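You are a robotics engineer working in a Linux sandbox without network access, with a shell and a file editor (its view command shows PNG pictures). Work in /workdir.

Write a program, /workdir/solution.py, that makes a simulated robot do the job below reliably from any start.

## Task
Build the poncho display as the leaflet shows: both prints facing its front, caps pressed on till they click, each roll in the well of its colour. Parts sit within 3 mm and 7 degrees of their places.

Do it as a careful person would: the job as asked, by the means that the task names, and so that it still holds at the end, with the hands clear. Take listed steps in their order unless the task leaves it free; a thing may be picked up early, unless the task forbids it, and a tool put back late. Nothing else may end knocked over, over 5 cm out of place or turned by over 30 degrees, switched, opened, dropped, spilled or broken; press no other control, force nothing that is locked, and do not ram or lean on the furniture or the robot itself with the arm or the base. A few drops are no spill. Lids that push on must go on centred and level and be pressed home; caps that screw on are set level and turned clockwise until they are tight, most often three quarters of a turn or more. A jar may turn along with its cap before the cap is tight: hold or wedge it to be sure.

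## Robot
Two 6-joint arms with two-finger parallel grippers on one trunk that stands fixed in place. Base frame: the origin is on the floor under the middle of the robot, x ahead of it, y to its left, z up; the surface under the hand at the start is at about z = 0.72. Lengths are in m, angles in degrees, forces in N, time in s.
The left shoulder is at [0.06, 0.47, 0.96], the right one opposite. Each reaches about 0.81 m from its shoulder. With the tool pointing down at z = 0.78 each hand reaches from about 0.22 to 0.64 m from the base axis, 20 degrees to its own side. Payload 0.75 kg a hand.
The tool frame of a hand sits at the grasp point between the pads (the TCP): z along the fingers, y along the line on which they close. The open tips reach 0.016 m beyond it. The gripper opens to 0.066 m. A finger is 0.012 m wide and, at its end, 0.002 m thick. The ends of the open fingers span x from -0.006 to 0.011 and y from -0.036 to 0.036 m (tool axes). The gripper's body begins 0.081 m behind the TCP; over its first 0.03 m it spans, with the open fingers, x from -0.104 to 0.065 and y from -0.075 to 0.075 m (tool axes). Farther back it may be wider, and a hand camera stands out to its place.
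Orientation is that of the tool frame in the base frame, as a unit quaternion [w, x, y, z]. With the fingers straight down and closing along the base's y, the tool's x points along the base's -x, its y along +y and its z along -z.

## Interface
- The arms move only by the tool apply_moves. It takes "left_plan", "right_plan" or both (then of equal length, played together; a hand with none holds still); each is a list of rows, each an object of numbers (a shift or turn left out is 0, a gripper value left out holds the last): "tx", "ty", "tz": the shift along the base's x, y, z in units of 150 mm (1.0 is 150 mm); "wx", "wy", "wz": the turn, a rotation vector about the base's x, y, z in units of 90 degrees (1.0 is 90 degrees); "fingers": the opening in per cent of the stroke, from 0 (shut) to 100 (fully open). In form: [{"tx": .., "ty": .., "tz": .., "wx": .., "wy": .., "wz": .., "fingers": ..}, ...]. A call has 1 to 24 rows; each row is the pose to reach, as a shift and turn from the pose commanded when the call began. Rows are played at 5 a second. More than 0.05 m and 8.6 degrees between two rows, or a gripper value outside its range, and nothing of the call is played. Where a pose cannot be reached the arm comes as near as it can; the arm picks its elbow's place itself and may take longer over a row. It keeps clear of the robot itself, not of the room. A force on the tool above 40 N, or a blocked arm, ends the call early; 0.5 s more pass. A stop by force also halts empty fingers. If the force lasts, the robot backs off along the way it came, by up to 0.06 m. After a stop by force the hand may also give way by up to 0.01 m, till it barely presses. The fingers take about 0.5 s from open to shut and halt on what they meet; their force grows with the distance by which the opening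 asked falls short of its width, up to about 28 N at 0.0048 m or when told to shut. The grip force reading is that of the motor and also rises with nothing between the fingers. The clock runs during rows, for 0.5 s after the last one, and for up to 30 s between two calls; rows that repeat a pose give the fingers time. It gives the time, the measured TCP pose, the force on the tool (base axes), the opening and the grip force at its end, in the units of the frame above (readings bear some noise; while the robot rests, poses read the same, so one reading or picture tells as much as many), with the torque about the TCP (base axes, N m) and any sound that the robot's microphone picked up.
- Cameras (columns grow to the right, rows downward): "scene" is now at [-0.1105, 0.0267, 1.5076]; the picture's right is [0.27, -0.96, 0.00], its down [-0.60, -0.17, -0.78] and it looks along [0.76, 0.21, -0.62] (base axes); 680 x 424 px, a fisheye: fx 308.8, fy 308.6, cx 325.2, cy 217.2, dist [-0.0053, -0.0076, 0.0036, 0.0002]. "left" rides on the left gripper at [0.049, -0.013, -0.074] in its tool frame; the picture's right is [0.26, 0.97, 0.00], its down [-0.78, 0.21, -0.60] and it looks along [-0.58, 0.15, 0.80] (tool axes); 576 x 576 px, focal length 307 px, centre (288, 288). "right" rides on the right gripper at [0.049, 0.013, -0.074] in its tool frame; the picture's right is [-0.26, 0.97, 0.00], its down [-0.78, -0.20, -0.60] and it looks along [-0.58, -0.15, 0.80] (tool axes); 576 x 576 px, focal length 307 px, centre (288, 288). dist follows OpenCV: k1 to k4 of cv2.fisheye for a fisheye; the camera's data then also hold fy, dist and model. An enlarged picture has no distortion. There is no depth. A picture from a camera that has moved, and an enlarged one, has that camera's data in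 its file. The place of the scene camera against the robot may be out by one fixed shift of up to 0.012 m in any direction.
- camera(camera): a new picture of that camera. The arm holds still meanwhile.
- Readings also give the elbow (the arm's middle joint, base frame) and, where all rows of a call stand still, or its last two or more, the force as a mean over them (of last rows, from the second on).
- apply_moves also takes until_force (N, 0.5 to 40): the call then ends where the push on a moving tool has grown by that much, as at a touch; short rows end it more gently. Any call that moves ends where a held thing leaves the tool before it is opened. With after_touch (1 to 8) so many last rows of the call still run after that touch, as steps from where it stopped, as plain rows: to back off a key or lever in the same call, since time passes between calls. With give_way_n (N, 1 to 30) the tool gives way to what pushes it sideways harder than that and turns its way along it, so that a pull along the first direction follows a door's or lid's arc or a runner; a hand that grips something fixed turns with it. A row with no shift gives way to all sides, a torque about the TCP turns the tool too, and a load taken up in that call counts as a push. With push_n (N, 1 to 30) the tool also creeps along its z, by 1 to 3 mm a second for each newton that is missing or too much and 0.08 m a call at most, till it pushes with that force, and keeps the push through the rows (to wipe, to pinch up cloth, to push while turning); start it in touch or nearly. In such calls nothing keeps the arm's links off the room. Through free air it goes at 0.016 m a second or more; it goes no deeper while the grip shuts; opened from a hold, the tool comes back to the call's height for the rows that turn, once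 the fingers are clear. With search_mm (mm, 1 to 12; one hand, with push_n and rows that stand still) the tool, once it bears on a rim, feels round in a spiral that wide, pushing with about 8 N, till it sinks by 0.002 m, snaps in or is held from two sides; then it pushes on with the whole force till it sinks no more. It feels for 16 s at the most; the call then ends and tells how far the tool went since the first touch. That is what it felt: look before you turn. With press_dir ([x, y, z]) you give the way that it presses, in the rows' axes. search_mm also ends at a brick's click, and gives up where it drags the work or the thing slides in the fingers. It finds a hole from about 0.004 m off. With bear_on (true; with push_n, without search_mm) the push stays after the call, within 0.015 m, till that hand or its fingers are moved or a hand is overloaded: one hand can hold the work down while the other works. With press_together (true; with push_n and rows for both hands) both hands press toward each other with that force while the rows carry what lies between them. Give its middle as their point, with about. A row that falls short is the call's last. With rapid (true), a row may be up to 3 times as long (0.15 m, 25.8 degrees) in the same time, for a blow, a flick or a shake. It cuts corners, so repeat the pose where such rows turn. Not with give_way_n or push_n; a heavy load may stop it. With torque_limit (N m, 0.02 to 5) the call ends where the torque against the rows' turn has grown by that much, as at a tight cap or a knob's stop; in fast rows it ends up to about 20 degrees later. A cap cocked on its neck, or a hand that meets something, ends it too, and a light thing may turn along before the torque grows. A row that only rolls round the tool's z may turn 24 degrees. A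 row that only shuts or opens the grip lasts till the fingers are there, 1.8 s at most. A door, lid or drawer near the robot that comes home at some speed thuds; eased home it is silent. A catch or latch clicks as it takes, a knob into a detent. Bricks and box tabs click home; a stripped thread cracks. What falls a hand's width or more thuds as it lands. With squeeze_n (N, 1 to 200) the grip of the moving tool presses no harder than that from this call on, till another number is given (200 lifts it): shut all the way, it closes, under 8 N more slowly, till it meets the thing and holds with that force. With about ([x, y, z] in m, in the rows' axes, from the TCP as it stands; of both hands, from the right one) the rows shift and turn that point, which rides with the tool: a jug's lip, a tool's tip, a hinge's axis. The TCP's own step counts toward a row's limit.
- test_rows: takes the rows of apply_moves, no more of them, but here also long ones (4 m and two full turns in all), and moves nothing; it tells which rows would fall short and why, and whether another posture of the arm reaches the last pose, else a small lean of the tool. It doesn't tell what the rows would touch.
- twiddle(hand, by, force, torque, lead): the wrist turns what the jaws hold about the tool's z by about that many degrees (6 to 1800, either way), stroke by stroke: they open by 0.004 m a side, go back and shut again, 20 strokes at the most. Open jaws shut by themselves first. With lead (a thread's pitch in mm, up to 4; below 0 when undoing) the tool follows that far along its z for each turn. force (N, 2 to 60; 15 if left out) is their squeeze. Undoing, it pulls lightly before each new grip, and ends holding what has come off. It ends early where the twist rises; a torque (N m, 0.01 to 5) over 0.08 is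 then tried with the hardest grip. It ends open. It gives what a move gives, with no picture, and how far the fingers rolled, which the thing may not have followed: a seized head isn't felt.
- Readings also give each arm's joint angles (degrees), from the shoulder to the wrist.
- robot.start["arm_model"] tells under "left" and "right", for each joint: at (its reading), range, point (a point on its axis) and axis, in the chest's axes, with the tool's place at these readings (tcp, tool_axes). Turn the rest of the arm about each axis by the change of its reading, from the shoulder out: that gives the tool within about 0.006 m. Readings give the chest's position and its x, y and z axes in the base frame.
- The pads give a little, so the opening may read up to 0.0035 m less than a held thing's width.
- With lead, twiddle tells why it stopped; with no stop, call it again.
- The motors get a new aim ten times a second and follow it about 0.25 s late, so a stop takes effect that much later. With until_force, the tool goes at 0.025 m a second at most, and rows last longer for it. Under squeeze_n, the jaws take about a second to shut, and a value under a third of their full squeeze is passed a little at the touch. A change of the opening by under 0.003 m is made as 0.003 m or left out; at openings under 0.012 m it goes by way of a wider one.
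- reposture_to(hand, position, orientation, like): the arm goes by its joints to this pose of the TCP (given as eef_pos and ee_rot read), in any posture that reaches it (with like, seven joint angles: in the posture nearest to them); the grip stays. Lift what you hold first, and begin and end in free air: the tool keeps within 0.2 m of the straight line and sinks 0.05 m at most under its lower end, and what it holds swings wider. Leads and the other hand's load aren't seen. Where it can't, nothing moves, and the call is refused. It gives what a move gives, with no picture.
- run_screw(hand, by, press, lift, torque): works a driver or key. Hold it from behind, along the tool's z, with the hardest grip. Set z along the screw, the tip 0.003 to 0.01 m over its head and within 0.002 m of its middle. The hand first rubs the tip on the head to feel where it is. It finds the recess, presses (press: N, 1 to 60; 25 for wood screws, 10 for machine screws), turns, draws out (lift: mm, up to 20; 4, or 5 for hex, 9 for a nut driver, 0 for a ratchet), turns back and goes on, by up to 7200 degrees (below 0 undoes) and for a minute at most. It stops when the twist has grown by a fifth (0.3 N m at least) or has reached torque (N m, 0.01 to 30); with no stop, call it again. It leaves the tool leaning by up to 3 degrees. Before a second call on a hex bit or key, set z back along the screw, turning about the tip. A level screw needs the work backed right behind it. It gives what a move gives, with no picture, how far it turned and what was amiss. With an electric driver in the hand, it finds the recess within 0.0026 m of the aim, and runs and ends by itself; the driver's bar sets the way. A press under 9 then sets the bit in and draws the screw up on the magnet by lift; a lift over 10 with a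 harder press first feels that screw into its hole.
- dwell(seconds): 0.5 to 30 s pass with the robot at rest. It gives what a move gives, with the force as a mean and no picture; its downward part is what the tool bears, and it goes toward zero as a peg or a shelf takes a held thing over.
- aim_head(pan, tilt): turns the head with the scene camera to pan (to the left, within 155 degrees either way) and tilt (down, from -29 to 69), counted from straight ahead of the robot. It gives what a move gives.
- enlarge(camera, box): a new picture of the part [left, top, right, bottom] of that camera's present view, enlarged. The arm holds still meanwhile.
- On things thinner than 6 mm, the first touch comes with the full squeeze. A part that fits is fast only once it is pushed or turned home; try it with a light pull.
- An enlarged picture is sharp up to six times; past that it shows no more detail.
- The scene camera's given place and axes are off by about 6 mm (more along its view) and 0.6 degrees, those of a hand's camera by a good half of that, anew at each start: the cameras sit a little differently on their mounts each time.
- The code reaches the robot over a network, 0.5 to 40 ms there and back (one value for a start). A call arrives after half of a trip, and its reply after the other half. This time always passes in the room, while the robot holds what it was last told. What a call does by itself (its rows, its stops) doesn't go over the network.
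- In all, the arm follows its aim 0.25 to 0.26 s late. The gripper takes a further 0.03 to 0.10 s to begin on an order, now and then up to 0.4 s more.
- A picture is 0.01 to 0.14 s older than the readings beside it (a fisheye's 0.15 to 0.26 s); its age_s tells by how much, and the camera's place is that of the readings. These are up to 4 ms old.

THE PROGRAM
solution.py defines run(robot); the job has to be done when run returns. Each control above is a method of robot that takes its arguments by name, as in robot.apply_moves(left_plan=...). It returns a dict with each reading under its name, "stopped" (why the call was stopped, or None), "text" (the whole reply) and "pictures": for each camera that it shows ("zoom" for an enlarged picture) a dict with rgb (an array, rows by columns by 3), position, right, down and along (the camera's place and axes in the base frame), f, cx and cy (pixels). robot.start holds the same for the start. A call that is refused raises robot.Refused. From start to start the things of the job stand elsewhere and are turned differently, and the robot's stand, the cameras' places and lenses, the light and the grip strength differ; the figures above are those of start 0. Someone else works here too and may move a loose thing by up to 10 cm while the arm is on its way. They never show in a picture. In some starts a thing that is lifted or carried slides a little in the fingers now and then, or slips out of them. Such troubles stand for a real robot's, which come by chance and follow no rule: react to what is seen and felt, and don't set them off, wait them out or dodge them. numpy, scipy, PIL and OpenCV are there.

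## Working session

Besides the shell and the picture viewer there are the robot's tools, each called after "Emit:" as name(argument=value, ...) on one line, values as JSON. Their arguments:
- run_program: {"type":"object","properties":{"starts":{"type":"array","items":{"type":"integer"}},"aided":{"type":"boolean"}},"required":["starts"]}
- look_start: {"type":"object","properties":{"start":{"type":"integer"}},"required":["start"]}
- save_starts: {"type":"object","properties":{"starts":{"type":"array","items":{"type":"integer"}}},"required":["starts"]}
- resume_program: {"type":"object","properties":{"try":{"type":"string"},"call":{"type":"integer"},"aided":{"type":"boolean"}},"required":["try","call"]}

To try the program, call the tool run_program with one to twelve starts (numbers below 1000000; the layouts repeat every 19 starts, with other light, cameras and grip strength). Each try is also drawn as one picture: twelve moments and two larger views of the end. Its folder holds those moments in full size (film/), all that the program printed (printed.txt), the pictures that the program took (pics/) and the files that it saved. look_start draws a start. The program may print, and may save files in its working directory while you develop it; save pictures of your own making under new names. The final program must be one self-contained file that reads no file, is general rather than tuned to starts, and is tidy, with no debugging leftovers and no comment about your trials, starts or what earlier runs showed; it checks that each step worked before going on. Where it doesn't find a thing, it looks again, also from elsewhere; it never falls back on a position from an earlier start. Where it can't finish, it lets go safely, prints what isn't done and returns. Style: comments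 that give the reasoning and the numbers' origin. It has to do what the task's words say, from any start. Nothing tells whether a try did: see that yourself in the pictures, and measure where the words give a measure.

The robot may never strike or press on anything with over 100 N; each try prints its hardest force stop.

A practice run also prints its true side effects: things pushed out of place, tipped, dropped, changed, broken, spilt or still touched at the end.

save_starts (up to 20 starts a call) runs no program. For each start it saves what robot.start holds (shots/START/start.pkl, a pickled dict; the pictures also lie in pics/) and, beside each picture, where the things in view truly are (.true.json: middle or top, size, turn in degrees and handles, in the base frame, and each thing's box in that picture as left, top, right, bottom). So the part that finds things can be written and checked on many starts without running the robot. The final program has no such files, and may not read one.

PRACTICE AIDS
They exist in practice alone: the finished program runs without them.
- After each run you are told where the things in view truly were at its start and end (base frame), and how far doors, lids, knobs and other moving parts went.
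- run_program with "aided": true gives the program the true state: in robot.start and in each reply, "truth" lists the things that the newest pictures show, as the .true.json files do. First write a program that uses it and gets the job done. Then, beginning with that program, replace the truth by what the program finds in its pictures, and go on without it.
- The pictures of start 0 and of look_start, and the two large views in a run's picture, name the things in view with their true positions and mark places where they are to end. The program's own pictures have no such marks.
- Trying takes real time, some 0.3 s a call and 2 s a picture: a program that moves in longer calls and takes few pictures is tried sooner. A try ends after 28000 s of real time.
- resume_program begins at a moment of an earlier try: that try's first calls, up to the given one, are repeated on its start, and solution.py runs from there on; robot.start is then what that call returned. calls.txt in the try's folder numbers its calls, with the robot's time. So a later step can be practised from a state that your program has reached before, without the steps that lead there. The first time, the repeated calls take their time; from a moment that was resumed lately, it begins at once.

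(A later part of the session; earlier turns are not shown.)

```bash
cd /workdir && cat src/h_handling.py
```

```text
# -------------------------------------------------------------------------------- handling

# In the tool's frame: the jaws centre and align a part, but not along their pads, where it may
# also creep later on, or slide so far that only a search finds it again.
GRIPPED = spread((2.5, 0.8, 2.5), (1.2, 3, 1.2))
CREPT = 0.1 * GRIPPED
SLID = spread((3, 0.3, 3), (0.4, 3, 0.4))
# In the base's axes: since it was last seen a part may have been nudged over the board, or have
# wobbled in its hole. A floor fixes the height of a part that has just been let go, and a hole
# all but that, as the part may have stopped short of its seat.
NUDGED = spread((2, 2, 0), (0, 0, 1.5))
WOBBLED = spread(0.2, 0.5)
SET_DOWN = spread((1.5, 1.5, 0.4), (0.7, 0.7, 2.5))
IN_HOLE = spread((0.7, 0.7, 3), 1.2)
NEARBY = lattice(both(0.02), both(0.02), both(0.012))


def holds(arm, part):
    """Whether shut jaws still hold a part; a round one is narrower once it has slid toward the tips."""
    return arm.width > min(0.5 * part.shape.width, part.shape.width - 0.004)


def seen_from(local, doubt):
    """A covariance given in the tool's frame, in that of a held part."""
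    into = adjoint(inverse(local))
    return into @ doubt @ into.T


class Handler:
    """Finds the parts, learns the arms' errors, and takes, carries and leaves parts."""

    def __init__(self, robot):
        self.scene = Scene(robot)
        self.planner = Planner(self.scene)

    def held_by(self, arm):
        return next((part for part in self.scene.parts if part.parent is arm.tool), None)

    def holder(self, part):
        return next((arm for arm in self.scene.arms if part.parent is arm.tool), None)

    def travel(self, arm, joints, opening=None, alone=True):
        """Takes an arm through free air, as a rule with the other one out of the way."""
        for other in self.scene.arms:
            if other is not arm and alone:
                self.park(other)
        if opening is not None:
            # The jaws change as the arm sets off, so it first has to leave a place that is too tight for that.
            here, obstacles = arm.joints.true()[None], self.planner.obstacles(arm)
            new, old = (arm_gaps(arm.hand, here, width, obstacles)[0] for width in (opening, arm.width))
            if new < min(old, 0.012) - 0.002:
                self.park(arm)
        for path, speed in self.planner.route(arm, joints, arm.width if opening is None else opening, self.held_by(arm)):
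            arm.follow(path, speed, opening)

    def park(self, arm):
        if np.abs(arm.joints.true() - PARKED).max() > 8 * DEG:
            self.travel(arm, PARKED, alone=False)

    # Keeping track of the parts

    def survey(self):
        """Finds the board, and the parts in their stands."""
        scene = self.scene
        for arm in scene.arms:
            arm.reset(PARKED)
        for leeway, pan in enumerate((0, 10, -10)):
            scene.aim_head(pan)
            if scene.find(scene.board, scene.overview(TABLE, leeway=leeway), ways_to_stand(BOARD), STANDING,
                          lambda points: np.hypot(points[:, 0] - 0.45, points[:, 1]) < 0.25):
                break
        else:
            raise Trouble('the board is not in view')
        # The fewer parts are left, the less a colour has to tell them apart.
        for leeway in (0, 0.7, 2):
            missing = [part for part in scene.parts if not part.known]
            wide = missing and scene.overview(scene.board.corners(), leeway=leeway)
            for part in missing:
                scene.find(part, wide, ways_to_stand(part.shape), STANDING, scene.over(scene.board, 0.01))
        board = inverse(scene.deck())
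        scene.stands = [solid.at(board @ part.world()) for part in scene.parts if part.known
                        for solid in part.shape.stand]

    def views_of(self, arm, places):
        """Close views of some places, from a hand and from the head."""
        points = (places[:, None] + NEARBY).reshape(-1, 3)
        return [self.scene.view(points, arm), self.scene.view(points)]

    def sight(self, part, views=None, doubt=NUDGED):
        """Measures a part that stands free; gives the evidence that it is still there."""
        views = views or [self.scene.view((part.corners()[:, None] + NEARBY).reshape(-1, 3))]
        return self.scene.confirm(views, part, [(AS_IT_IS, in_axes_of(part.world(), k * doubt)) for k in (1, 16)])

    def check(self, part, views=None, doubt=NUDGED):
        if self.sight(part, views, doubt) < 0:
            part.lose()
            raise Trouble(f'the {part.name} is not where it should be')

    def audit(self):
        """Looks over all loose things, which someone may have moved, and searches for lost ones."""
        scene = self.scene
        things, wide = [scene.board] + scene.parts, scene.view(TABLE)
        for part in things:
            if part.known and part.parent is None:
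                found = scene.fit(wide, part)
                # So wide a view shows fewer of a part's edges.
                if tells(found, part) and found.share < 0.8 * part.shape.sure and self.sight(part) < 0:
                    part.lose()
        for part in things:
            if not part.known:
                for arm in scene.arms:
                    self.park(arm)
                # It may only have been hidden, or have been pushed a little.
                part.put(part.world(), in_axes_of(part.world(), NUDGED + WOBBLED))
                if self.sight(part) < 12:
                    scene.find_anyhow(part, scene.overview(TABLE, leeway=0.7))

    def viewpoints(self, arm, aim):
        """Postures, well clear of everything, in which a hand's camera looks down at a point."""
        turns = np.array([attitude(-SIDE[arm.hand] * heading, lean, rolled) for heading in range(-40, 141, 20)
                          for lean in (-15, 5, 25, 45, 65) for rolled in (False, True)])
        eyes = turns @ arm.eye.local
        # The aim lies a little above the picture's middle, where the fingers don't hide it.
        sights = unit(eyes[:, :3, 2] - 0.25 * eyes[:, :3, 1])
        tools = np.vstack([shift(*(aim - away * sights - eyes[:, :3, 3]).T) @ turns for away in (0.24, 0.31)])
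        joints, span = joints_for(arm.hand, tools)
        joints = joints[(strain(joints, span) < 1.5) & (np.tile(sights[:, 2], 2) < -0.55) & (tools[:, 2, 3] > 0.9)]
        # Before it is calibrated, a tool may be 3 cm from where it is believed to be.
        obstacles = [(solid, bonus - 0.02) for solid, bonus in self.planner.obstacles()]
        return joints[arm_gaps(arm.hand, joints, STROKE, obstacles) > 0.009]

    def require(self, part):
        """Where the head has not found a part, the hands look behind whatever may hide it."""
        scene = self.scene
        for ahead, aside, arm in itertools.product((0.08, -0.12), (0.06, 0.28), scene.arms):
            if not part.known:
                aim = (scene.board.world()[0, 3] + ahead, aside * SIDE[arm.hand], BOARD_TOP + 0.03)
                joints = self.viewpoints(arm, aim)
                if len(joints):
                    self.travel(arm, joints[(tool_at(arm.hand, joints) @ arm.eye.local)[:, 2, 3].argmax()])
                    scene.find_anyhow(part, scene.overview(TABLE, arm, leeway=0.7), arm)
        if not part.known:
            raise Trouble(f'the {part.name} is nowhere to be seen')

    def calibrate(self, arm):
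        """Learns an arm's joint offsets from four views of the plinth, in postures far apart."""
        scene, plinth, seen = self.scene, self.scene.plinth, []
        self.require(plinth)
        joints = self.viewpoints(arm, plinth.world()[:3, 3] + (0, 0.05 * SIDE[arm.hand], 0))
        for _ in range(min(7, len(joints))):
            novelty = np.min([np.linalg.norm(np.minimum(np.abs(joints - other), 1.0), axis=1) for other in seen]
                             or [np.zeros(len(joints))], 0)
            best = np.argmax(novelty - 0.25 * np.abs(joints - arm.joints.true()).max(1))
            self.travel(arm, joints[best])
            # Had the plinth been moved meanwhile, that would pass for an error of the arm.
            view = scene.view(plinth.corners(), arm)
            self.check(plinth, doubt=0.01 * NUDGED)
            if scene.observe(view, plinth) > 0:
                seen.append(joints[best])
            if len(seen) == 4:
                return
            joints = np.delete(joints, best, 0)
        if len(seen) < 3:
            raise Trouble(f'the {arm.hand} camera does not find the plinth')

    def locate(self, targets, views):
        """Measures the plinth, or parts that sit in it; the head decides where close views fail."""
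        plinth = self.scene.plinth
        evidence = [self.sight(target, views, 0.05 * NUDGED if target is plinth else WOBBLED) for target in targets]
        if min(evidence, default=1) <= 0:
            self.check(plinth)

    # Holding a part

    def take(self, arm, part, grip):
        """Looks at a part from close by, grips it and lifts it; False if it lies otherwise than planned."""
        shape, planned = part.shape, part.world() @ grip
        self.travel(arm, arm.joints_for(planned @ shift(z=-BACK)), shape.opening)
        views = self.views_of(arm, part.corners())
        self.check(part, views, NUDGED + WOBBLED)
        self.scene.pick_twin(views, part)
        target, resting = part.world() @ grip, part.world()
        distance, angle = apart(planned, target)
        if distance > 0.008 or angle > 6 * DEG:
            return False
        arm.glide([target @ shift(z=-0.6 * BACK), target])
        self.shut_on(arm, part, resting)
        self.lift(part)
        return True

    def shut_on(self, arm, part, frame):
        """Grips a part, which from then on rides on the tool, centred between the jaws."""
        arm.grip(0)
        # The pads give by up to 3.5 mm.
        if not -0.0035 < arm.width - part.shape.width < 0.003:
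            part.lose()
            raise Trouble(f'the jaws shut to {arm.width / MM:.0f} mm on the {part.name}')
        local = inverse(arm.tool.world()) @ frame
        middle = inverse(local)[:3, 3] * ((1, 0, 1) if part.shape in PLATES else (0, 0, 1))
        local = shift(y=-carry(local, middle[None])[0, 1]) @ local
        part.put(arm.tool.world() @ local, seen_from(local, GRIPPED), arm.tool)

    def move_part(self, part, frames, speed=0.3, free=True):
        self.holder(part).glide(frames @ inverse(part.local), speed, free=free)

    def lift(self, part, least=0.03):
        frame = part.world()
        rise = self.planner.origin(part, least).clear - frame[2, 3]
        self.move_part(part, [shift(z=rise) @ frame], 0.25, free=False)

    def measure(self, part, targets=(), places=(), swing=10):
        """Measures a held part anew, and in the same views what it goes into; gives how far it has slid.

        It may have turned between the pads by up to swing degrees, and half as much again."""
        arm, local = self.holder(part), part.local
        if not holds(arm, part):
            part.lose()
            raise Trouble(f'the {part.name} has left the fingers')
        views = self.views_of(arm, np.vstack([part.corners(), *places]))
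        slid = self.scene.slides(views, part, range(-swing, swing + 1, 10))
        guesses = [(AS_IT_IS, seen_from(local, CREPT))] + [(inverse(local) @ each, seen_from(each, SLID)) for each in slid]
        if self.scene.confirm(views, part, guesses, hasty=False) < 0:
            raise Trouble(f'the {part.name} is not in the fingers as it was')
        self.locate(targets, views)
        return np.abs(carry(part.local - local, part.shape.solids[0].corners)).max()

    def present(self, part):
        """Holds a part that may have slid where the head sees the most of it, and measures it there."""
        scene, arm = self.scene, self.holder(part)
        self.lift(part, least=0.02)
        places = shift(*lattice((0.32, 0.42), np.array([0.05, 0.2]) * SIDE[arm.hand], (0.95, 1.03, 1.1)).T)
        tools = places[:, None] @ ALL_ROUND @ pose(arm.tool.world()[:3, :3], np.zeros(3))
        joints, span = joints_for(arm.hand, tools.reshape(-1, 4, 4))
        load = [solid.at(part.local) for solid in part.shape.solids]
        room = arm_gaps(arm.hand, joints, arm.width, self.planner.obstacles(but=part), load)
        joints, wide, shown = joints[(strain(joints, span) < 3) & (room > 0.025)], scene.view(TABLE), []
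        with scene.belief.supposing():
            for arm.joints.reading in joints - arm.joints.offset:
                shown.append(scene.in_sight(wide, part))
        if shown:
            way = np.abs(joints - arm.joints.true()).max(1)
            self.travel(arm, joints[np.argmax(np.divide(shown, max(shown) + 1) - 0.1 * way)])
        try:
            self.measure(part, swing=20)
        except Trouble:
            if not self.holder(part):
                raise
            self.measure(part, swing=180)

    def carry_to(self, part, berth):
        """Carries a part to above the seat of a berth that suits its grip best; gives that seat or None."""
        arm, grip = self.holder(part), inverse(part.local)
        costs = self.planner.costs(arm, part, berth, grip[None])[:, 0]
        if np.isinf(costs.min(initial=np.inf)):
            return None
        self.travel(arm, arm.joints_for(berth.lifted()[costs.argmin()] @ grip))
        return berth.seats[costs.argmin()]

    def lower(self, part, seat):
        """Stands a held part down on the board or in a well."""
        plinth = self.scene.plinth
        self.measure(part, [plinth] if self.scene.over(plinth, 0)(seat[None, :3, 3]) else [], [seat[:3, 3]])
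        self.move_part(part, [shift(z=0.008) @ seat, shift(z=-0.002) @ seat], 0.2, free=False)

    def let_go(self, part, seat, parent=None):
        """Opens the jaws, draws the hand back along the fingers and looks whether the part stays."""
        arm = self.holder(part)
        part.put(seat, in_axes_of(seat, IN_HOLE if parent else SET_DOWN), parent)
        arm.grip(part.shape.opening - part.shape.cramped * bool(parent))
        arm.glide([arm.tool.world() @ shift(z=-BACK)], free=False)
        views = self.views_of(arm, part.corners())
        self.locate([parent] if parent else [], views)
        self.check(part, views, WOBBLED + 0.1 * NUDGED)
        self.scene.pick_twin(views, part)

    def put_down(self, part):
        """Frees a hand. The part is stood upright, or else laid down, from as low as the hand can get."""
        berths = self.planner.rests(part) + ([] if part.shape in PLATES else self.planner.beds(part))
        for height, berth in itertools.product((0, 0.008, 0.02), berths):
            seats = (shift(z=height) @ berth.seats[:, None] @ part.shape.spins).reshape(-1, 4, 4)
            seat = self.carry_to(part, Berth(seats, berth.clear + height, kind='rest'))
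            if seat is not None:
                self.lower(part, seat)
                return self.let_go(part, shift(z=-height) @ seat)
        raise Trouble(f'there is no room to put down the {part.name}')

    def slide_grip(self, part, grip):
        """Moves the jaws along a plate that stands on its edge; ajar, they keep it from falling."""
        arm, frame = self.holder(part), part.world()
        arm.grip(part.shape.width + 0.005)
        arm.glide([frame @ grip], 0.35, free=False)
        self.shut_on(arm, part, frame)
        self.lift(part)

    def bring(self, part, goal):
        """Brings a part to above a goal by as many grips as that takes, and gives the seat to use."""
        self.require(part)
        if self.holder(part):
            self.present(part)
        for _ in range(8):
            leg = self.planner.leg(part, goal, self.holder(part))
            if np.isinf(leg.cost):
                raise Trouble(f'no hand can bring the {part.name} to its place')
            if not self.holder(part):
                self.planner.tried.append((leg.arm, part, leg.grip))
                if not self.take(leg.arm, part, leg.grip):
                    continue
                if self.measure(part) > 0.012:
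                    self.present(part)
                    continue
            seat = self.carry_to(part, leg.berth)
            if seat is None:
                continue
            if leg.berth is goal:
                return seat
            self.lower(part, seat)
            if leg.berth.kind == 'shift':
                self.slide_grip(part, leg.next_grip)
                self.measure(part)
            else:
                self.let_go(part, seat)
        raise Trouble(f'no grip on the {part.name} serves')

    def back_out(self):
        """After a trouble: lifts what is still held, and draws empty hands out of tight places."""
        for arm in self.scene.arms:
            if part := self.held_by(arm):
                with suppress(Trouble, self.scene.robot.Refused):
                    arm.grip(0)
                if not holds(arm, part):
                    part.lose()
            with suppress(Trouble, self.scene.robot.Refused):
                if self.held_by(arm):
                    self.lift(part, least=0)
                elif np.abs(arm.joints.true() - PARKED).max() > 8 * DEG:
                    arm.grip(arm.width + 0.012)
                    arm.glide([arm.tool.world() @ shift(z=-0.7 * BACK)], 0.3, free=False)

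    # Moving the plinth

    def slide_plinth(self, goal):
        """Draws the plinth over the board with fingertips in its wells; it is too heavy to lift."""
        plinth, (goal, hooks), tools = self.scene.plinth, self.planner.hooks(goal), {}
        for arm, (well, hook) in hooks.items():
            self.travel(arm, arm.joints_for(shift(*(plinth.world() @ well)[:3, 3]) @ hook @ shift(z=-BACK)), 0,
                        alone=not tools)
            around = carry(plinth.world() @ well, lattice(both(0.06), both(0.06), [0]))
            self.locate([plinth], self.views_of(arm, around))
            tools[arm] = shift(*(plinth.world() @ well)[:3, 3]) @ hook
            arm.glide([tools[arm]], 0.3)
        # The fingers have play in the wells, so a first pull ends up to a centimetre short.
        for _ in range(2):
            way = max(apart(plinth.world() @ well, goal @ well)[0] for well, _ in hooks.values())
            if way > 0.008:
                tools = self.pull(tools, {arm: well for arm, (well, _) in hooks.items()}, goal, way)
        for arm in hooks:
            out = arm.tool.world() @ shift(z=-0.035)
            arm.glide([out, shift(z=0.03) @ out], 0.3, free=False)
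        self.check(plinth)

    def pull(self, tools, wells, goal, way):
        """The hands advance by turns, a centimetre at a time, and pull harder while they lag."""
        plinth, forces = self.scene.plinth, dict.fromkeys(wells, np.zeros(3))
        start, share, lags = plinth.world(), 0.0, dict.fromkeys(wells, 0.0)
        for _ in range(int(way / 0.01) + 8):
            share = min(1.0, share + 0.01 / way * (max(lags.values()) < 0.012))
            frame = between(start, goal, share)
            plinth.put(frame, in_axes_of(frame, spread((9, 9, 0.3), (0.2, 0.2, 3.5))))
            aims = {arm: shift(*((frame - start) @ well)[:3, 3]) @ tools[arm] for arm, well in wells.items()}
            for arm in wells:
                lags[arm], forces[arm] = arm.haul(aims[arm], forces[arm])
            if share == 1 and max(lags.values()) < 0.003:
                break
        for arm in wells:
            arm.run([arm.joints.true()] * 2)
        self.check(plinth)
        return {arm: shift(*(arm.tool.world() - aims[arm])[:2, 3]) @ aims[arm] for arm in wells}
```

```bash
cd /workdir && cat src/i_fitting.py src/j_job.py
```

```text
# ------------------------------------------------------------------- fitting parts together

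@dataclass
class Tuck:
    """A way into a close fit: tipped, a part's low corner finds the hole and then its walls.

    The walls hold the part while it is set upright, so the arm needs to be true only to 2 mm.
    All but the last two figures are pairs, for the part's x and y."""
    corner: np.ndarray              # of the foot
    tilt: np.ndarray                # degrees by which the top leans that way
    inset: np.ndarray               # how far short of the wall the corner comes down
    beyond: np.ndarray              # how far past the wall the soft arm is then sent
    sink: float                     # how far below the rim it is sent meanwhile
    hover: float                    # how far above the rim it starts

    def pose(self, height, across=(-1, -1), tipped=(1, 1)):
        """The part against the rim: across runs from the inset (-1) to beyond the wall (1)."""
        side = np.multiply(across, np.where(np.greater(across, 0), self.beyond, self.inset))
        x, y = np.radians(self.tilt * tipped)
        return pose(spin([-y, x, 0]), np.r_[self.corner + side, height]) @ shift(*-self.corner)

    def poses(self):
        """One for each row: down, then to the wall and upright, first in x and then in y."""
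        state, rows = np.array([self.hover, -1, -1, 1, 1]), []

        def go(count, **changes):
            end = np.array([changes.get(name, value) for name, value in zip(('z', 'x', 'y', 'tip_x', 'tip_y'), state)])
            rows.extend(np.linspace(state, end, count + 1)[1:])
            state[:] = end

        go(round((self.hover + self.sink) / 0.002), z=-self.sink)
        for axis, tilt in zip('xy', self.tilt):
            if tilt:
                go(5, **{axis: 1})
                go(int(abs(tilt) / 1.6) + 3, **{'tip_' + axis: 0})
        go(4, z=-self.sink - 0.003, x=0.3, y=0.3)
        return np.array([self.pose(row[0], row[1:3], row[3:]) for row in rows])


def mirrored(corner, tilt, inset, beyond, sink, hover=7):
    """The tuck toward each corner; lengths are given in millimetres."""
    signs = itertools.product(*[(1, -1) if each else (1,) for each in tilt])
    return [Tuck(np.multiply(corner, sign) * MM, np.multiply(tilt, sign), np.multiply(inset, sign) * MM,
                 np.multiply(beyond, sign) * MM, sink * MM, hover * MM) for sign in signs]


TUCKS = {
    POST: mirrored((11, 11), (10, 10), (3, 3), (3.5, 3.5), 4.5),
    # The sign starts clear of the pegs, and 5 degrees keep its other corner so; the posts give way to it.
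    SIGN: mirrored((136, 0), (5, 0), (3, 0), (2, 0), 8, hover=15),
    STRIP: mirrored((100, 2.5), (1, 15), (2, 1.8), (3, 4.5), 3),
    ROLL: mirrored((19, 0), (8, 0), (3, 0), (3.5, 0), 5) + mirrored((0, 19), (0, 8), (0, 3), (0, 3.5), 5),
}
# Where the hand cannot get lower, these may be let go so far above their seats and slide down.
# The second figure is the height that costs as much as a slight strain.
RELEASES = {ROLL: (np.array([0, 0.012]), 0.008), SIGN: (np.linspace(0, 0.06, 5), 0.025)}


def berth_in_hole(part, rim, depth, turns):
    """The berth in a hole, from the part's pose with its foot at the rim."""
    heights, scale = RELEASES.get(part.shape, (np.zeros(1), 1))
    seats = (shift(z=heights - depth)[:, None] @ rim @ turns).reshape(-1, 4, 4)
    return Berth(seats, rim[2, 3] + TUCKS[part.shape][0].hover + 0.007, np.repeat((heights / scale) ** 2, len(turns)))


def presses():
    """Tool poses in a cap's frame in which the ends of both fingers bear on its cone."""
    (wide, low), (narrow, high) = CAP_OUTLINE[1:3]
    flank, leans = (wide - narrow) / (high - low), np.array([0, 10, 20, 30] * 2)
    # A pad cuts the cone in a hyperbola; the finger's end touches that where their slopes agree.
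    slope = flank * np.tan(leans * DEG)
    x = -ASTRIDE / 2 * slope / np.sqrt(1 - slope ** 2)
    z = low + (wide - np.hypot(x, ASTRIDE / 2)) / flank
    return shift(x, 0, z) @ attitude(0, leans, np.arange(8) > 3) @ shift(-0.0025, 0, -TIP), (leans / 15) ** 2


ASTRIDE = 0.018     # the jaws' opening for pressing on a cap's cone
UNCLICKED = 0.0015  # a cap that has found the peg rests this far above its seat
DOWN = np.array([0, 0, -1.0])


class Fitter(Handler):
    """Puts held parts into their holes and onto their pegs."""

    def tucks_for(self, part, rim):
        """The tucks that the hand and the part have room for, the easiest first."""
        arm, tucks, grip = self.holder(part), TUCKS[part.shape], inverse(part.local)
        frames = np.array([rim @ tuck.pose(0, (0, 0)) for tuck in tucks])
        joints, span = joints_for(arm.hand, frames @ grip)
        obstacles = self.planner.obstacles(but=part)
        costs = strain(joints, span) + beyond(-arm_gaps(arm.hand, joints, arm.width, obstacles), -0.012, 0.003)
        if part.shape is SIGN:
            # A touch at the end that is nearer to the grip would add to the twist of its weight.
            costs += [1.5 * (tuck.corner[0] * grip[0, 3] > 0) for tuck in tucks]
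        else:
            others = [(solid, 0) for other in self.scene.parts[1:] if other.known and other is not part
                      for solid in other.solids()]
            costs += beyond(-gaps(frames, part.shape.solids, others), -0.008, 0.002)
        return [tucks[k] for k in np.argsort(costs) if costs[k] < costs.min() + 3] or tucks

    @staticmethod
    def foot_in(frame, part):
        corners = part.shape.solids[0].corners
        return carry(inverse(frame) @ part.world(), corners[corners[:, 2] < MM])

    def height_over(self, part, frame):
        """Of the highest point of a part's foot over the origin of a frame."""
        return self.foot_in(frame, part)[:, 2].max()

    def hover(self, part, rim, tuck, targets):
        """Holds a part where a tuck starts, and does so again if it is not where it was believed."""
        for _ in range(3):
            self.move_part(part, [rim() @ tuck.pose(tuck.hover + above) for above in (0.005, 0)], free=False)
            believed = self.foot_in(rim(), part)
            # One that has slid down unseen stands on something, which keeps the hand up.
            if believed[:, 2].min() > tuck.hover + 0.004 or self.measure(part, targets) > 0.012:
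                raise Trouble(f'the {part.name} has slid in the fingers')
            if np.abs(self.foot_in(rim(), part) - believed).max() < 0.003:
                return
            self.move_part(part, [shift(z=0.008) @ part.world()], free=False)

    def tuck_in(self, part, rim, depth, targets):
        """Puts a held part into its hole; rim() gives its upright pose with the foot at the rim."""
        arm, tucks = self.holder(part), self.tucks_for(part, rim())
        for attempt in range(4):
            tuck = tucks[attempt // 2 % len(tucks)]
            self.hover(part, rim, tuck, targets)
            arm.run(arm.path_through(rim() @ tuck.poses() @ inverse(part.local)))
            if part.shape in PLATES:
                # With one end on the rim, a plate turns in the fingers and the arm cannot tell.
                self.measure(part, targets)
            if part.shape is STRIP and -0.002 <= self.height_over(part, rim()) < 0.005:
                # It has missed the slot's end: slid to and fro, it drops in.
                self.rock(part, rim() @ shift(z=-0.003), (0.006, 0.0025), 1.5)
                self.measure(part, targets)
            if self.height_over(part, rim()) < -0.002 and self.push_home(part, rim, depth, targets):
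                return
            lift = tuck.hover + 0.005 - self.foot_in(rim(), part)[:, 2].min()
            self.move_part(part, [shift(z=lift) @ part.world()], free=False)
        raise Trouble(f'the {part.name} does not go in')

    def push_home(self, part, rim, depth, targets):
        """Tells whether a part that seems to have entered its hole goes far enough down to be let go."""
        # How far the hand can follow it depends on the grip as it is by now.
        berth = berth_in_hole(part, rim(), depth, AS_IT_IS[None])
        costs = self.planner.costs(self.holder(part), part, berth, inverse(part.local)[None])[:, 0]
        depth = rim()[2, 3] - berth.seats[costs.argmin() if np.isfinite(costs.min()) else -1][2, 3]
        # A short push first: a long one on a part that stands on the rim would twist it out of the grip.
        if not self.push_down(part, rim() @ shift(z=-min(depth, 0.008))):
            return False
        for _ in range(2):
            self.push_down(part, rim() @ shift(z=-depth))
            self.measure(part, targets)
            if not 0.003 < self.height_over(part, rim()) + depth < depth - 0.004:
                break
        return self.height_over(part, rim()) + depth < max(0.004, 0.25 * depth)

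    def push_down(self, part, seat):
        """Slides a part down its hole to a seat, rocking it if it sticks."""
        self.move_part(part, [shift(z=-0.002) @ seat], 0.2, free=False)
        for force in (3, 6):
            if self.height_over(part, seat) >= 0.0025:
                self.rock(part, shift(z=-0.002) @ seat, (0.003, 0.003), force)
        return self.height_over(part, seat) < 0.003

    def rock(self, part, frame, reach, force):
        """Leads a part twice round a pose, out to a reach in its x and y and back, pressing it down."""
        arm, angles = self.holder(part), np.linspace(0, 4 * np.pi, 20)
        swell = np.sin(angles / 4)
        frames = frame @ shift(reach[0] * swell * np.cos(angles), reach[1] * swell * np.sin(angles))
        arm.run(arm.path_through(frames @ inverse(part.local)), forces=np.outer(np.minimum(2 * swell, 1), force * DOWN))

    def set_on_peg(self, cap, post, spot):
        """Pecks for the peg: a cap that misses it stops some 6 mm higher than one that finds it.

        Sliding it about would not help, as the post's top would go along within its play."""
        aside = np.array([(0, 0), (0, 0), (0, 0), (1, 0), (-1, 0), (0, 1), (0, -1), (0, 0)]) * 1.5 * MM
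        for attempt, (x, y) in enumerate(aside):
            def over(height):
                return post.world() @ spot @ shift(x, y, height)

            self.move_part(cap, [over(PEG_HIGH + 0.012)], free=False)
            if attempt % 2 == 0:
                self.move_part(cap, [over(PEG_HIGH + 0.005)], 0.1, free=False)
                self.measure(cap, [post], [over(0)[:3, 3]])
            self.move_part(cap, [over(PEG_HIGH + 0.0015)], 0.1, free=False)
            self.move_part(cap, [over(0.001)], 0.05, free=False)
            if self.height_over(cap, over(0)) < 0.0055:
                # The cap may have slid in the fingers instead.
                self.measure(cap, [post], [over(0)[:3, 3]])
            if self.height_over(cap, over(0)) < 0.0055 or self.has_clicked():
                return self.let_go(cap, post.world() @ spot @ shift(z=UNCLICKED), post)
        raise Trouble('the cap does not find the peg')

    def has_clicked(self):
        return any(word in arm.heard for arm in self.scene.arms for word in ('snap', 'click'))

    def forget_sounds(self):
        for arm in self.scene.arms:
            arm.heard = ''

    def press_on(self, cap):
        """Presses a cap home. That takes some 12 N, about what would slide it through a grip."""
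        (tools, liking), choices = presses(), []
        berth = Berth(cap.world() @ ALL_ROUND, cap.world()[2, 3] + 0.025, kind='rest')
        for arm in self.scene.arms:
            poses = berth.seats[:, None] @ tools
            way = np.abs(arm.joints_for(poses) - arm.joints.true()).max(-1)
            costs = self.planner.costs(arm, cap, berth, tools) + liking + way
            choices.append((costs.min(), arm, poses.reshape(-1, 4, 4)[costs.argmin()]))
        cost, arm, tool = min(choices, key=lambda choice: choice[0])
        if np.isinf(cost):
            raise Trouble('no hand can press on the cap')
        self.travel(arm, arm.joints_for(tool @ shift(z=-BACK)), CAP.opening)
        views = self.views_of(arm, cap.corners())
        self.locate([cap.parent] if cap.parent else [], views)
        self.check(cap, views, WOBBLED)
        tool = shift(*(cap.world() - berth.seats[0])[:3, 3]) @ tool
        arm.glide([shift(z=0.015) @ tool], opening=ASTRIDE)
        arm.glide([tool], 0.15, free=False)
        goal, force = arm.joints_for(tool), 0
        # It clicks a millimetre short of its seat. Fingers that sink by 8 mm have slid off the cone.
        while force < (15 if self.has_clicked() else 22) and arm.tool.world()[2, 3] > tool[2, 3] - 0.008:
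            arm.run([goal] * 3, forces=np.outer(force + np.arange(1, 4), DOWN))
            force += 3
        # The jaws open as the push ends, or the robot would take the cap for a thing that it has lost.
        with suppress(Trouble):
            arm.run([goal] * 3, ASTRIDE + 0.004, np.outer((0.5 * force, 0.15 * force, 0), DOWN))
        arm.glide([shift(z=0.035) @ tool], 0.3, CAP.opening, free=False)


# --------------------------------------------------------------------------------- the job

# Seats in the plinth's frame; the grooves face each other. PEG is a cap's seat in a post's frame.
POST_SEATS = [shift(*socket) @ turn_z(180 * k) for k, socket in enumerate(SOCKETS)]
SIGN_SEAT = shift(y=SOCKETS[0][1], z=SOCKETS[0][2] + GROOVE_FLOOR)
STRIP_SEAT, ROLL_SEATS = shift(*SLOT), [shift(*well) for well in WELLS]
PEG = shift(PEG_X, 0, POST_HIGH)


class Job(Fitter):
    """The leaflet's steps. Each starts from how things are, so that it can simply be tried again."""

    def __init__(self, robot):
        super().__init__(robot)
        self.seats = {}             # of the parts that are in place, in the plinth's frame
        self.slides, self.rolls = 0, []

    def nearest(self, parts, place):
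        """Of two parts that are alike, the one to use for a place."""
        return min((part for part in parts if part not in self.seats), key=lambda part: (
            not self.holder(part), not part.known, np.linalg.norm(part.world()[:3, 3] - place)))

    def sits(self, part, seat, above=0.003):
        """The task's 3 mm and 7 degrees. Sideways a hole leaves less, but a picture may be 2 mm off.

        Along a plate it may be off by more, as the ends are hidden."""
        error = inverse(self.scene.plinth.world() @ seat) @ part.world()
        middle = np.array([[0, 0, part.shape.high / 2]])
        x, y, z = (carry(error, middle) - middle)[0] * (0.5 if part.shape in PLATES else 1, 1, 1)
        angle = tilt_of(error) if part.shape.outline else apart(AS_IT_IS, error)[1] / DEG
        return part.known and not self.holder(part) and -0.01 < z < above and np.hypot(x, y) < 0.005 and angle < 7

    def accept(self, part, seat):
        plinth = self.scene.plinth
        if not self.sits(part, seat):
            raise Trouble(f'the {part.name} does not sit right')
        # Nothing sinks below its seat; a picture that says so is wrong.
        sunk = max(((plinth.world() @ seat) - part.world())[2, 3], 0)
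        if part.parent is None or sunk > MM:
            part.put(shift(z=sunk) @ part.world(), WOBBLED, plinth)
        self.seats[part] = seat

    def posts_in_order(self):
        return sorted(self.scene.posts, key=lambda post: self.seats[post][0, 3])

    def read_wells(self):
        self.require(self.scene.plinth)
        for arm in self.scene.arms:
            self.park(arm)
        self.rolls = self.scene.well_colours()

    def burden(self, place):
        """How hard the work is with the plinth in some place.

        The strip counts on its own: it has to be taken from beside the sign, and its slot may be far off."""
        scene, cost = self.scene, remoteness(place) + (wrapped(yaw_of(place) - 90, 180) / 10) ** 2
        if scene.strip in self.seats or not scene.strip.known:
            return cost
        with scene.belief.supposing():
            scene.plinth.local = place
            for part, seat in zip([scene.sign, *scene.posts, *scene.caps], [SIGN_SEAT, *POST_SEATS, *POST_SEATS @ PEG]):
                part.put(place @ seat, WOBBLED)
            leg = self.planner.leg(scene.strip, self.berth_in_plinth(scene.strip, STRIP_SEAT))
        # Up to 9 is what two easy grips cost.
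        return cost + 0.3 * np.clip(leg.cost - 9, 0, 80)

    def place_plinth(self):
        """Brings the plinth within easy reach. Each further slide has to bring more than the one before."""
        while self.slides < 5:
            least, goal = self.burden(self.scene.plinth.world()) - 0.4 * (1 + self.slides), None
            for place in self.planner.plinth_places():
                if remoteness(place) > least:
                    break
                if (burden := self.burden(place)) < least:
                    least, goal = burden, place
            if goal is None:
                break
            self.slides += 1
            self.slide_plinth(goal)

    def berth_in_plinth(self, part, seat):
        rim = self.scene.plinth.world() @ shift(z=-seat[2, 3]) @ seat
        return berth_in_hole(part, rim, -seat[2, 3], part.shape.spins)

    def fit_into_plinth(self, part, seat):
        plinth = self.scene.plinth
        if not self.sits(part, seat):
            chosen = self.bring(part, self.berth_in_plinth(part, seat))
            rim = shift(*seat[:2, 3]) @ turn_z(yaw_of(inverse(plinth.world()) @ chosen) if part.shape.outline
                                               else yaw_of(seat))
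            self.tuck_in(part, lambda: plinth.world() @ rim, -seat[2, 3], [plinth])
            self.let_go(part, plinth.world() @ shift(z=seat[2, 3]) @ rim, plinth)
        self.accept(part, seat)

    def fit_post(self, socket):
        seat = POST_SEATS[socket]
        self.fit_into_plinth(self.nearest(self.scene.posts, (self.scene.plinth.world() @ seat)[:3, 3]), seat)

    def fit_sign(self):
        sign, plinth, posts, depth = self.scene.sign, self.scene.plinth, self.posts_in_order(), POST_HIGH - GROOVE_FLOOR

        def rim():
            tops = np.array([carry(post.world(), np.array([[0, 0, POST_HIGH]]))[0] for post in posts])
            return shift(*tops.mean(0)) @ turn_z(np.degrees(np.arctan2(*(tops[1] - tops[0])[1::-1])))

        if not self.sits(sign, SIGN_SEAT):
            self.bring(sign, berth_in_hole(sign, rim(), depth, AS_IT_IS[None]))
            self.tuck_in(sign, rim, depth, posts)
            self.let_go(sign, plinth.world() @ SIGN_SEAT, plinth)
        self.accept(sign, SIGN_SEAT)

    def fit_cap(self, socket):
        plinth, post = self.scene.plinth, self.posts_in_order()[socket]
        top = post.world() @ PEG
        cap = self.nearest(self.scene.caps, top[:3, 3])

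        def on_peg():
            return self.sits(cap, inverse(plinth.world()) @ post.world() @ PEG, above=0.006)

        if not on_peg():
            seat = self.bring(cap, Berth(top @ ALL_ROUND, top[2, 3] + PEG_HIGH + 0.014))
            self.forget_sounds()
            self.set_on_peg(cap, post, PEG @ inverse(top) @ seat)
        if not on_peg():
            raise Trouble('the cap does not sit on the peg')
        self.press_on(cap)
        if not self.has_clicked():
            cap.lose()
            raise Trouble('the cap does not click')
        self.forget_sounds()
        cap.put(post.world() @ PEG, WOBBLED, post)
        self.seats[cap] = self.seats[post] @ PEG

    def fit_strip(self):
        self.fit_into_plinth(self.scene.strip, STRIP_SEAT)

    def fit_roll(self, well):
        self.fit_into_plinth(self.rolls[well], ROLL_SEATS[well])

    def order_of_wells(self):
        """Each hand fills its wells toward its own side, so that no roll stands in its way."""
        def rank(well):
            roll, seat = self.rolls[well], ROLL_SEATS[well]
            arm = self.planner.leg(roll, self.berth_in_plinth(roll, seat)).last_arm if roll.known else None
            side = SIDE[arm.hand] if arm else 1
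            return side, side * (self.scene.plinth.world() @ seat)[1, 3]

        return sorted(range(len(WELLS)), key=rank)

    def stages(self):
        """Lists of tasks; those of one list may be done in any order, but all before the next list."""
        yield [(self.survey,)]
        yield [(self.read_wells,)]
        yield [(self.calibrate, arm) for arm in self.scene.arms]
        yield [(self.place_plinth,)]
        # Posts and caps lie to the right; their far places are filled first.
        order = 1 if self.scene.plinth.world()[1, 0] < 0 else -1
        yield [(self.fit_post, socket) for socket in range(2)[::order]]
        yield [(self.fit_sign,)]
        yield [(self.fit_cap, socket) for socket in range(2)[::order]]
        yield [(self.fit_strip,)]
        yield [(self.place_plinth,)]
        yield [(self.fit_roll, well) for well in self.order_of_wells()]

    def free_hands(self, but=()):
        for part in map(self.held_by, self.scene.arms):
            if part and part.shape not in but:
                self.put_down(part)

    def attempt(self, task, *arguments):
        """Tries a task up to six times, each time after a look at how things are now."""
        for tries in range(6):
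            try:
                if self.scene.stands:
                    self.audit()
                if tries in (2, 4):
                    # A new grip may do better; a plate, though, would fall over when let go.
                    self.free_hands(but=PLATES)
                task(*arguments)
                return True
            except (Trouble, ValueError, self.scene.robot.Refused) as trouble:
                print(f'{task.__name__}: {trouble}')
                self.back_out()
        return False

    def withdraw(self):
        self.free_hands()
        for arm in self.scene.arms:
            self.park(arm)

    def inspect(self):
        """Looks at the finished display, as far as the head sees it."""
        view = self.scene.view(np.vstack([part.corners() for part in (self.scene.plinth, *self.seats)]))
        self.locate([self.scene.plinth], [view])
        for part, seat in list(self.seats.items()):
            if self.sight(part, [view], WOBBLED) < 0 and self.sight(part, doubt=WOBBLED) < 0 or not self.sits(part, seat):
                del self.seats[part]

    def work_through(self, stage):
        """A task that fails gets a second turn after the others, which may have made room for it."""
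        for _ in range(2):
            pending = []
            for task in stage:
                if not self.attempt(*task):
                    pending.append(task)
                    if not self.scene.stands or not self.attempt(self.withdraw):
                        return False
            stage = pending
        return not stage

    def build(self):
        for stage in self.stages():
            if not self.work_through(stage):
                break
        if self.scene.stands and self.attempt(self.withdraw):
            self.attempt(self.inspect)
        undone = [part.name for part in self.scene.parts[1:] if part not in self.seats]
        print('Not in place: ' + ', '.join(undone) if undone else 'The display is built.')


def run(robot):
    Job(robot).build()
```

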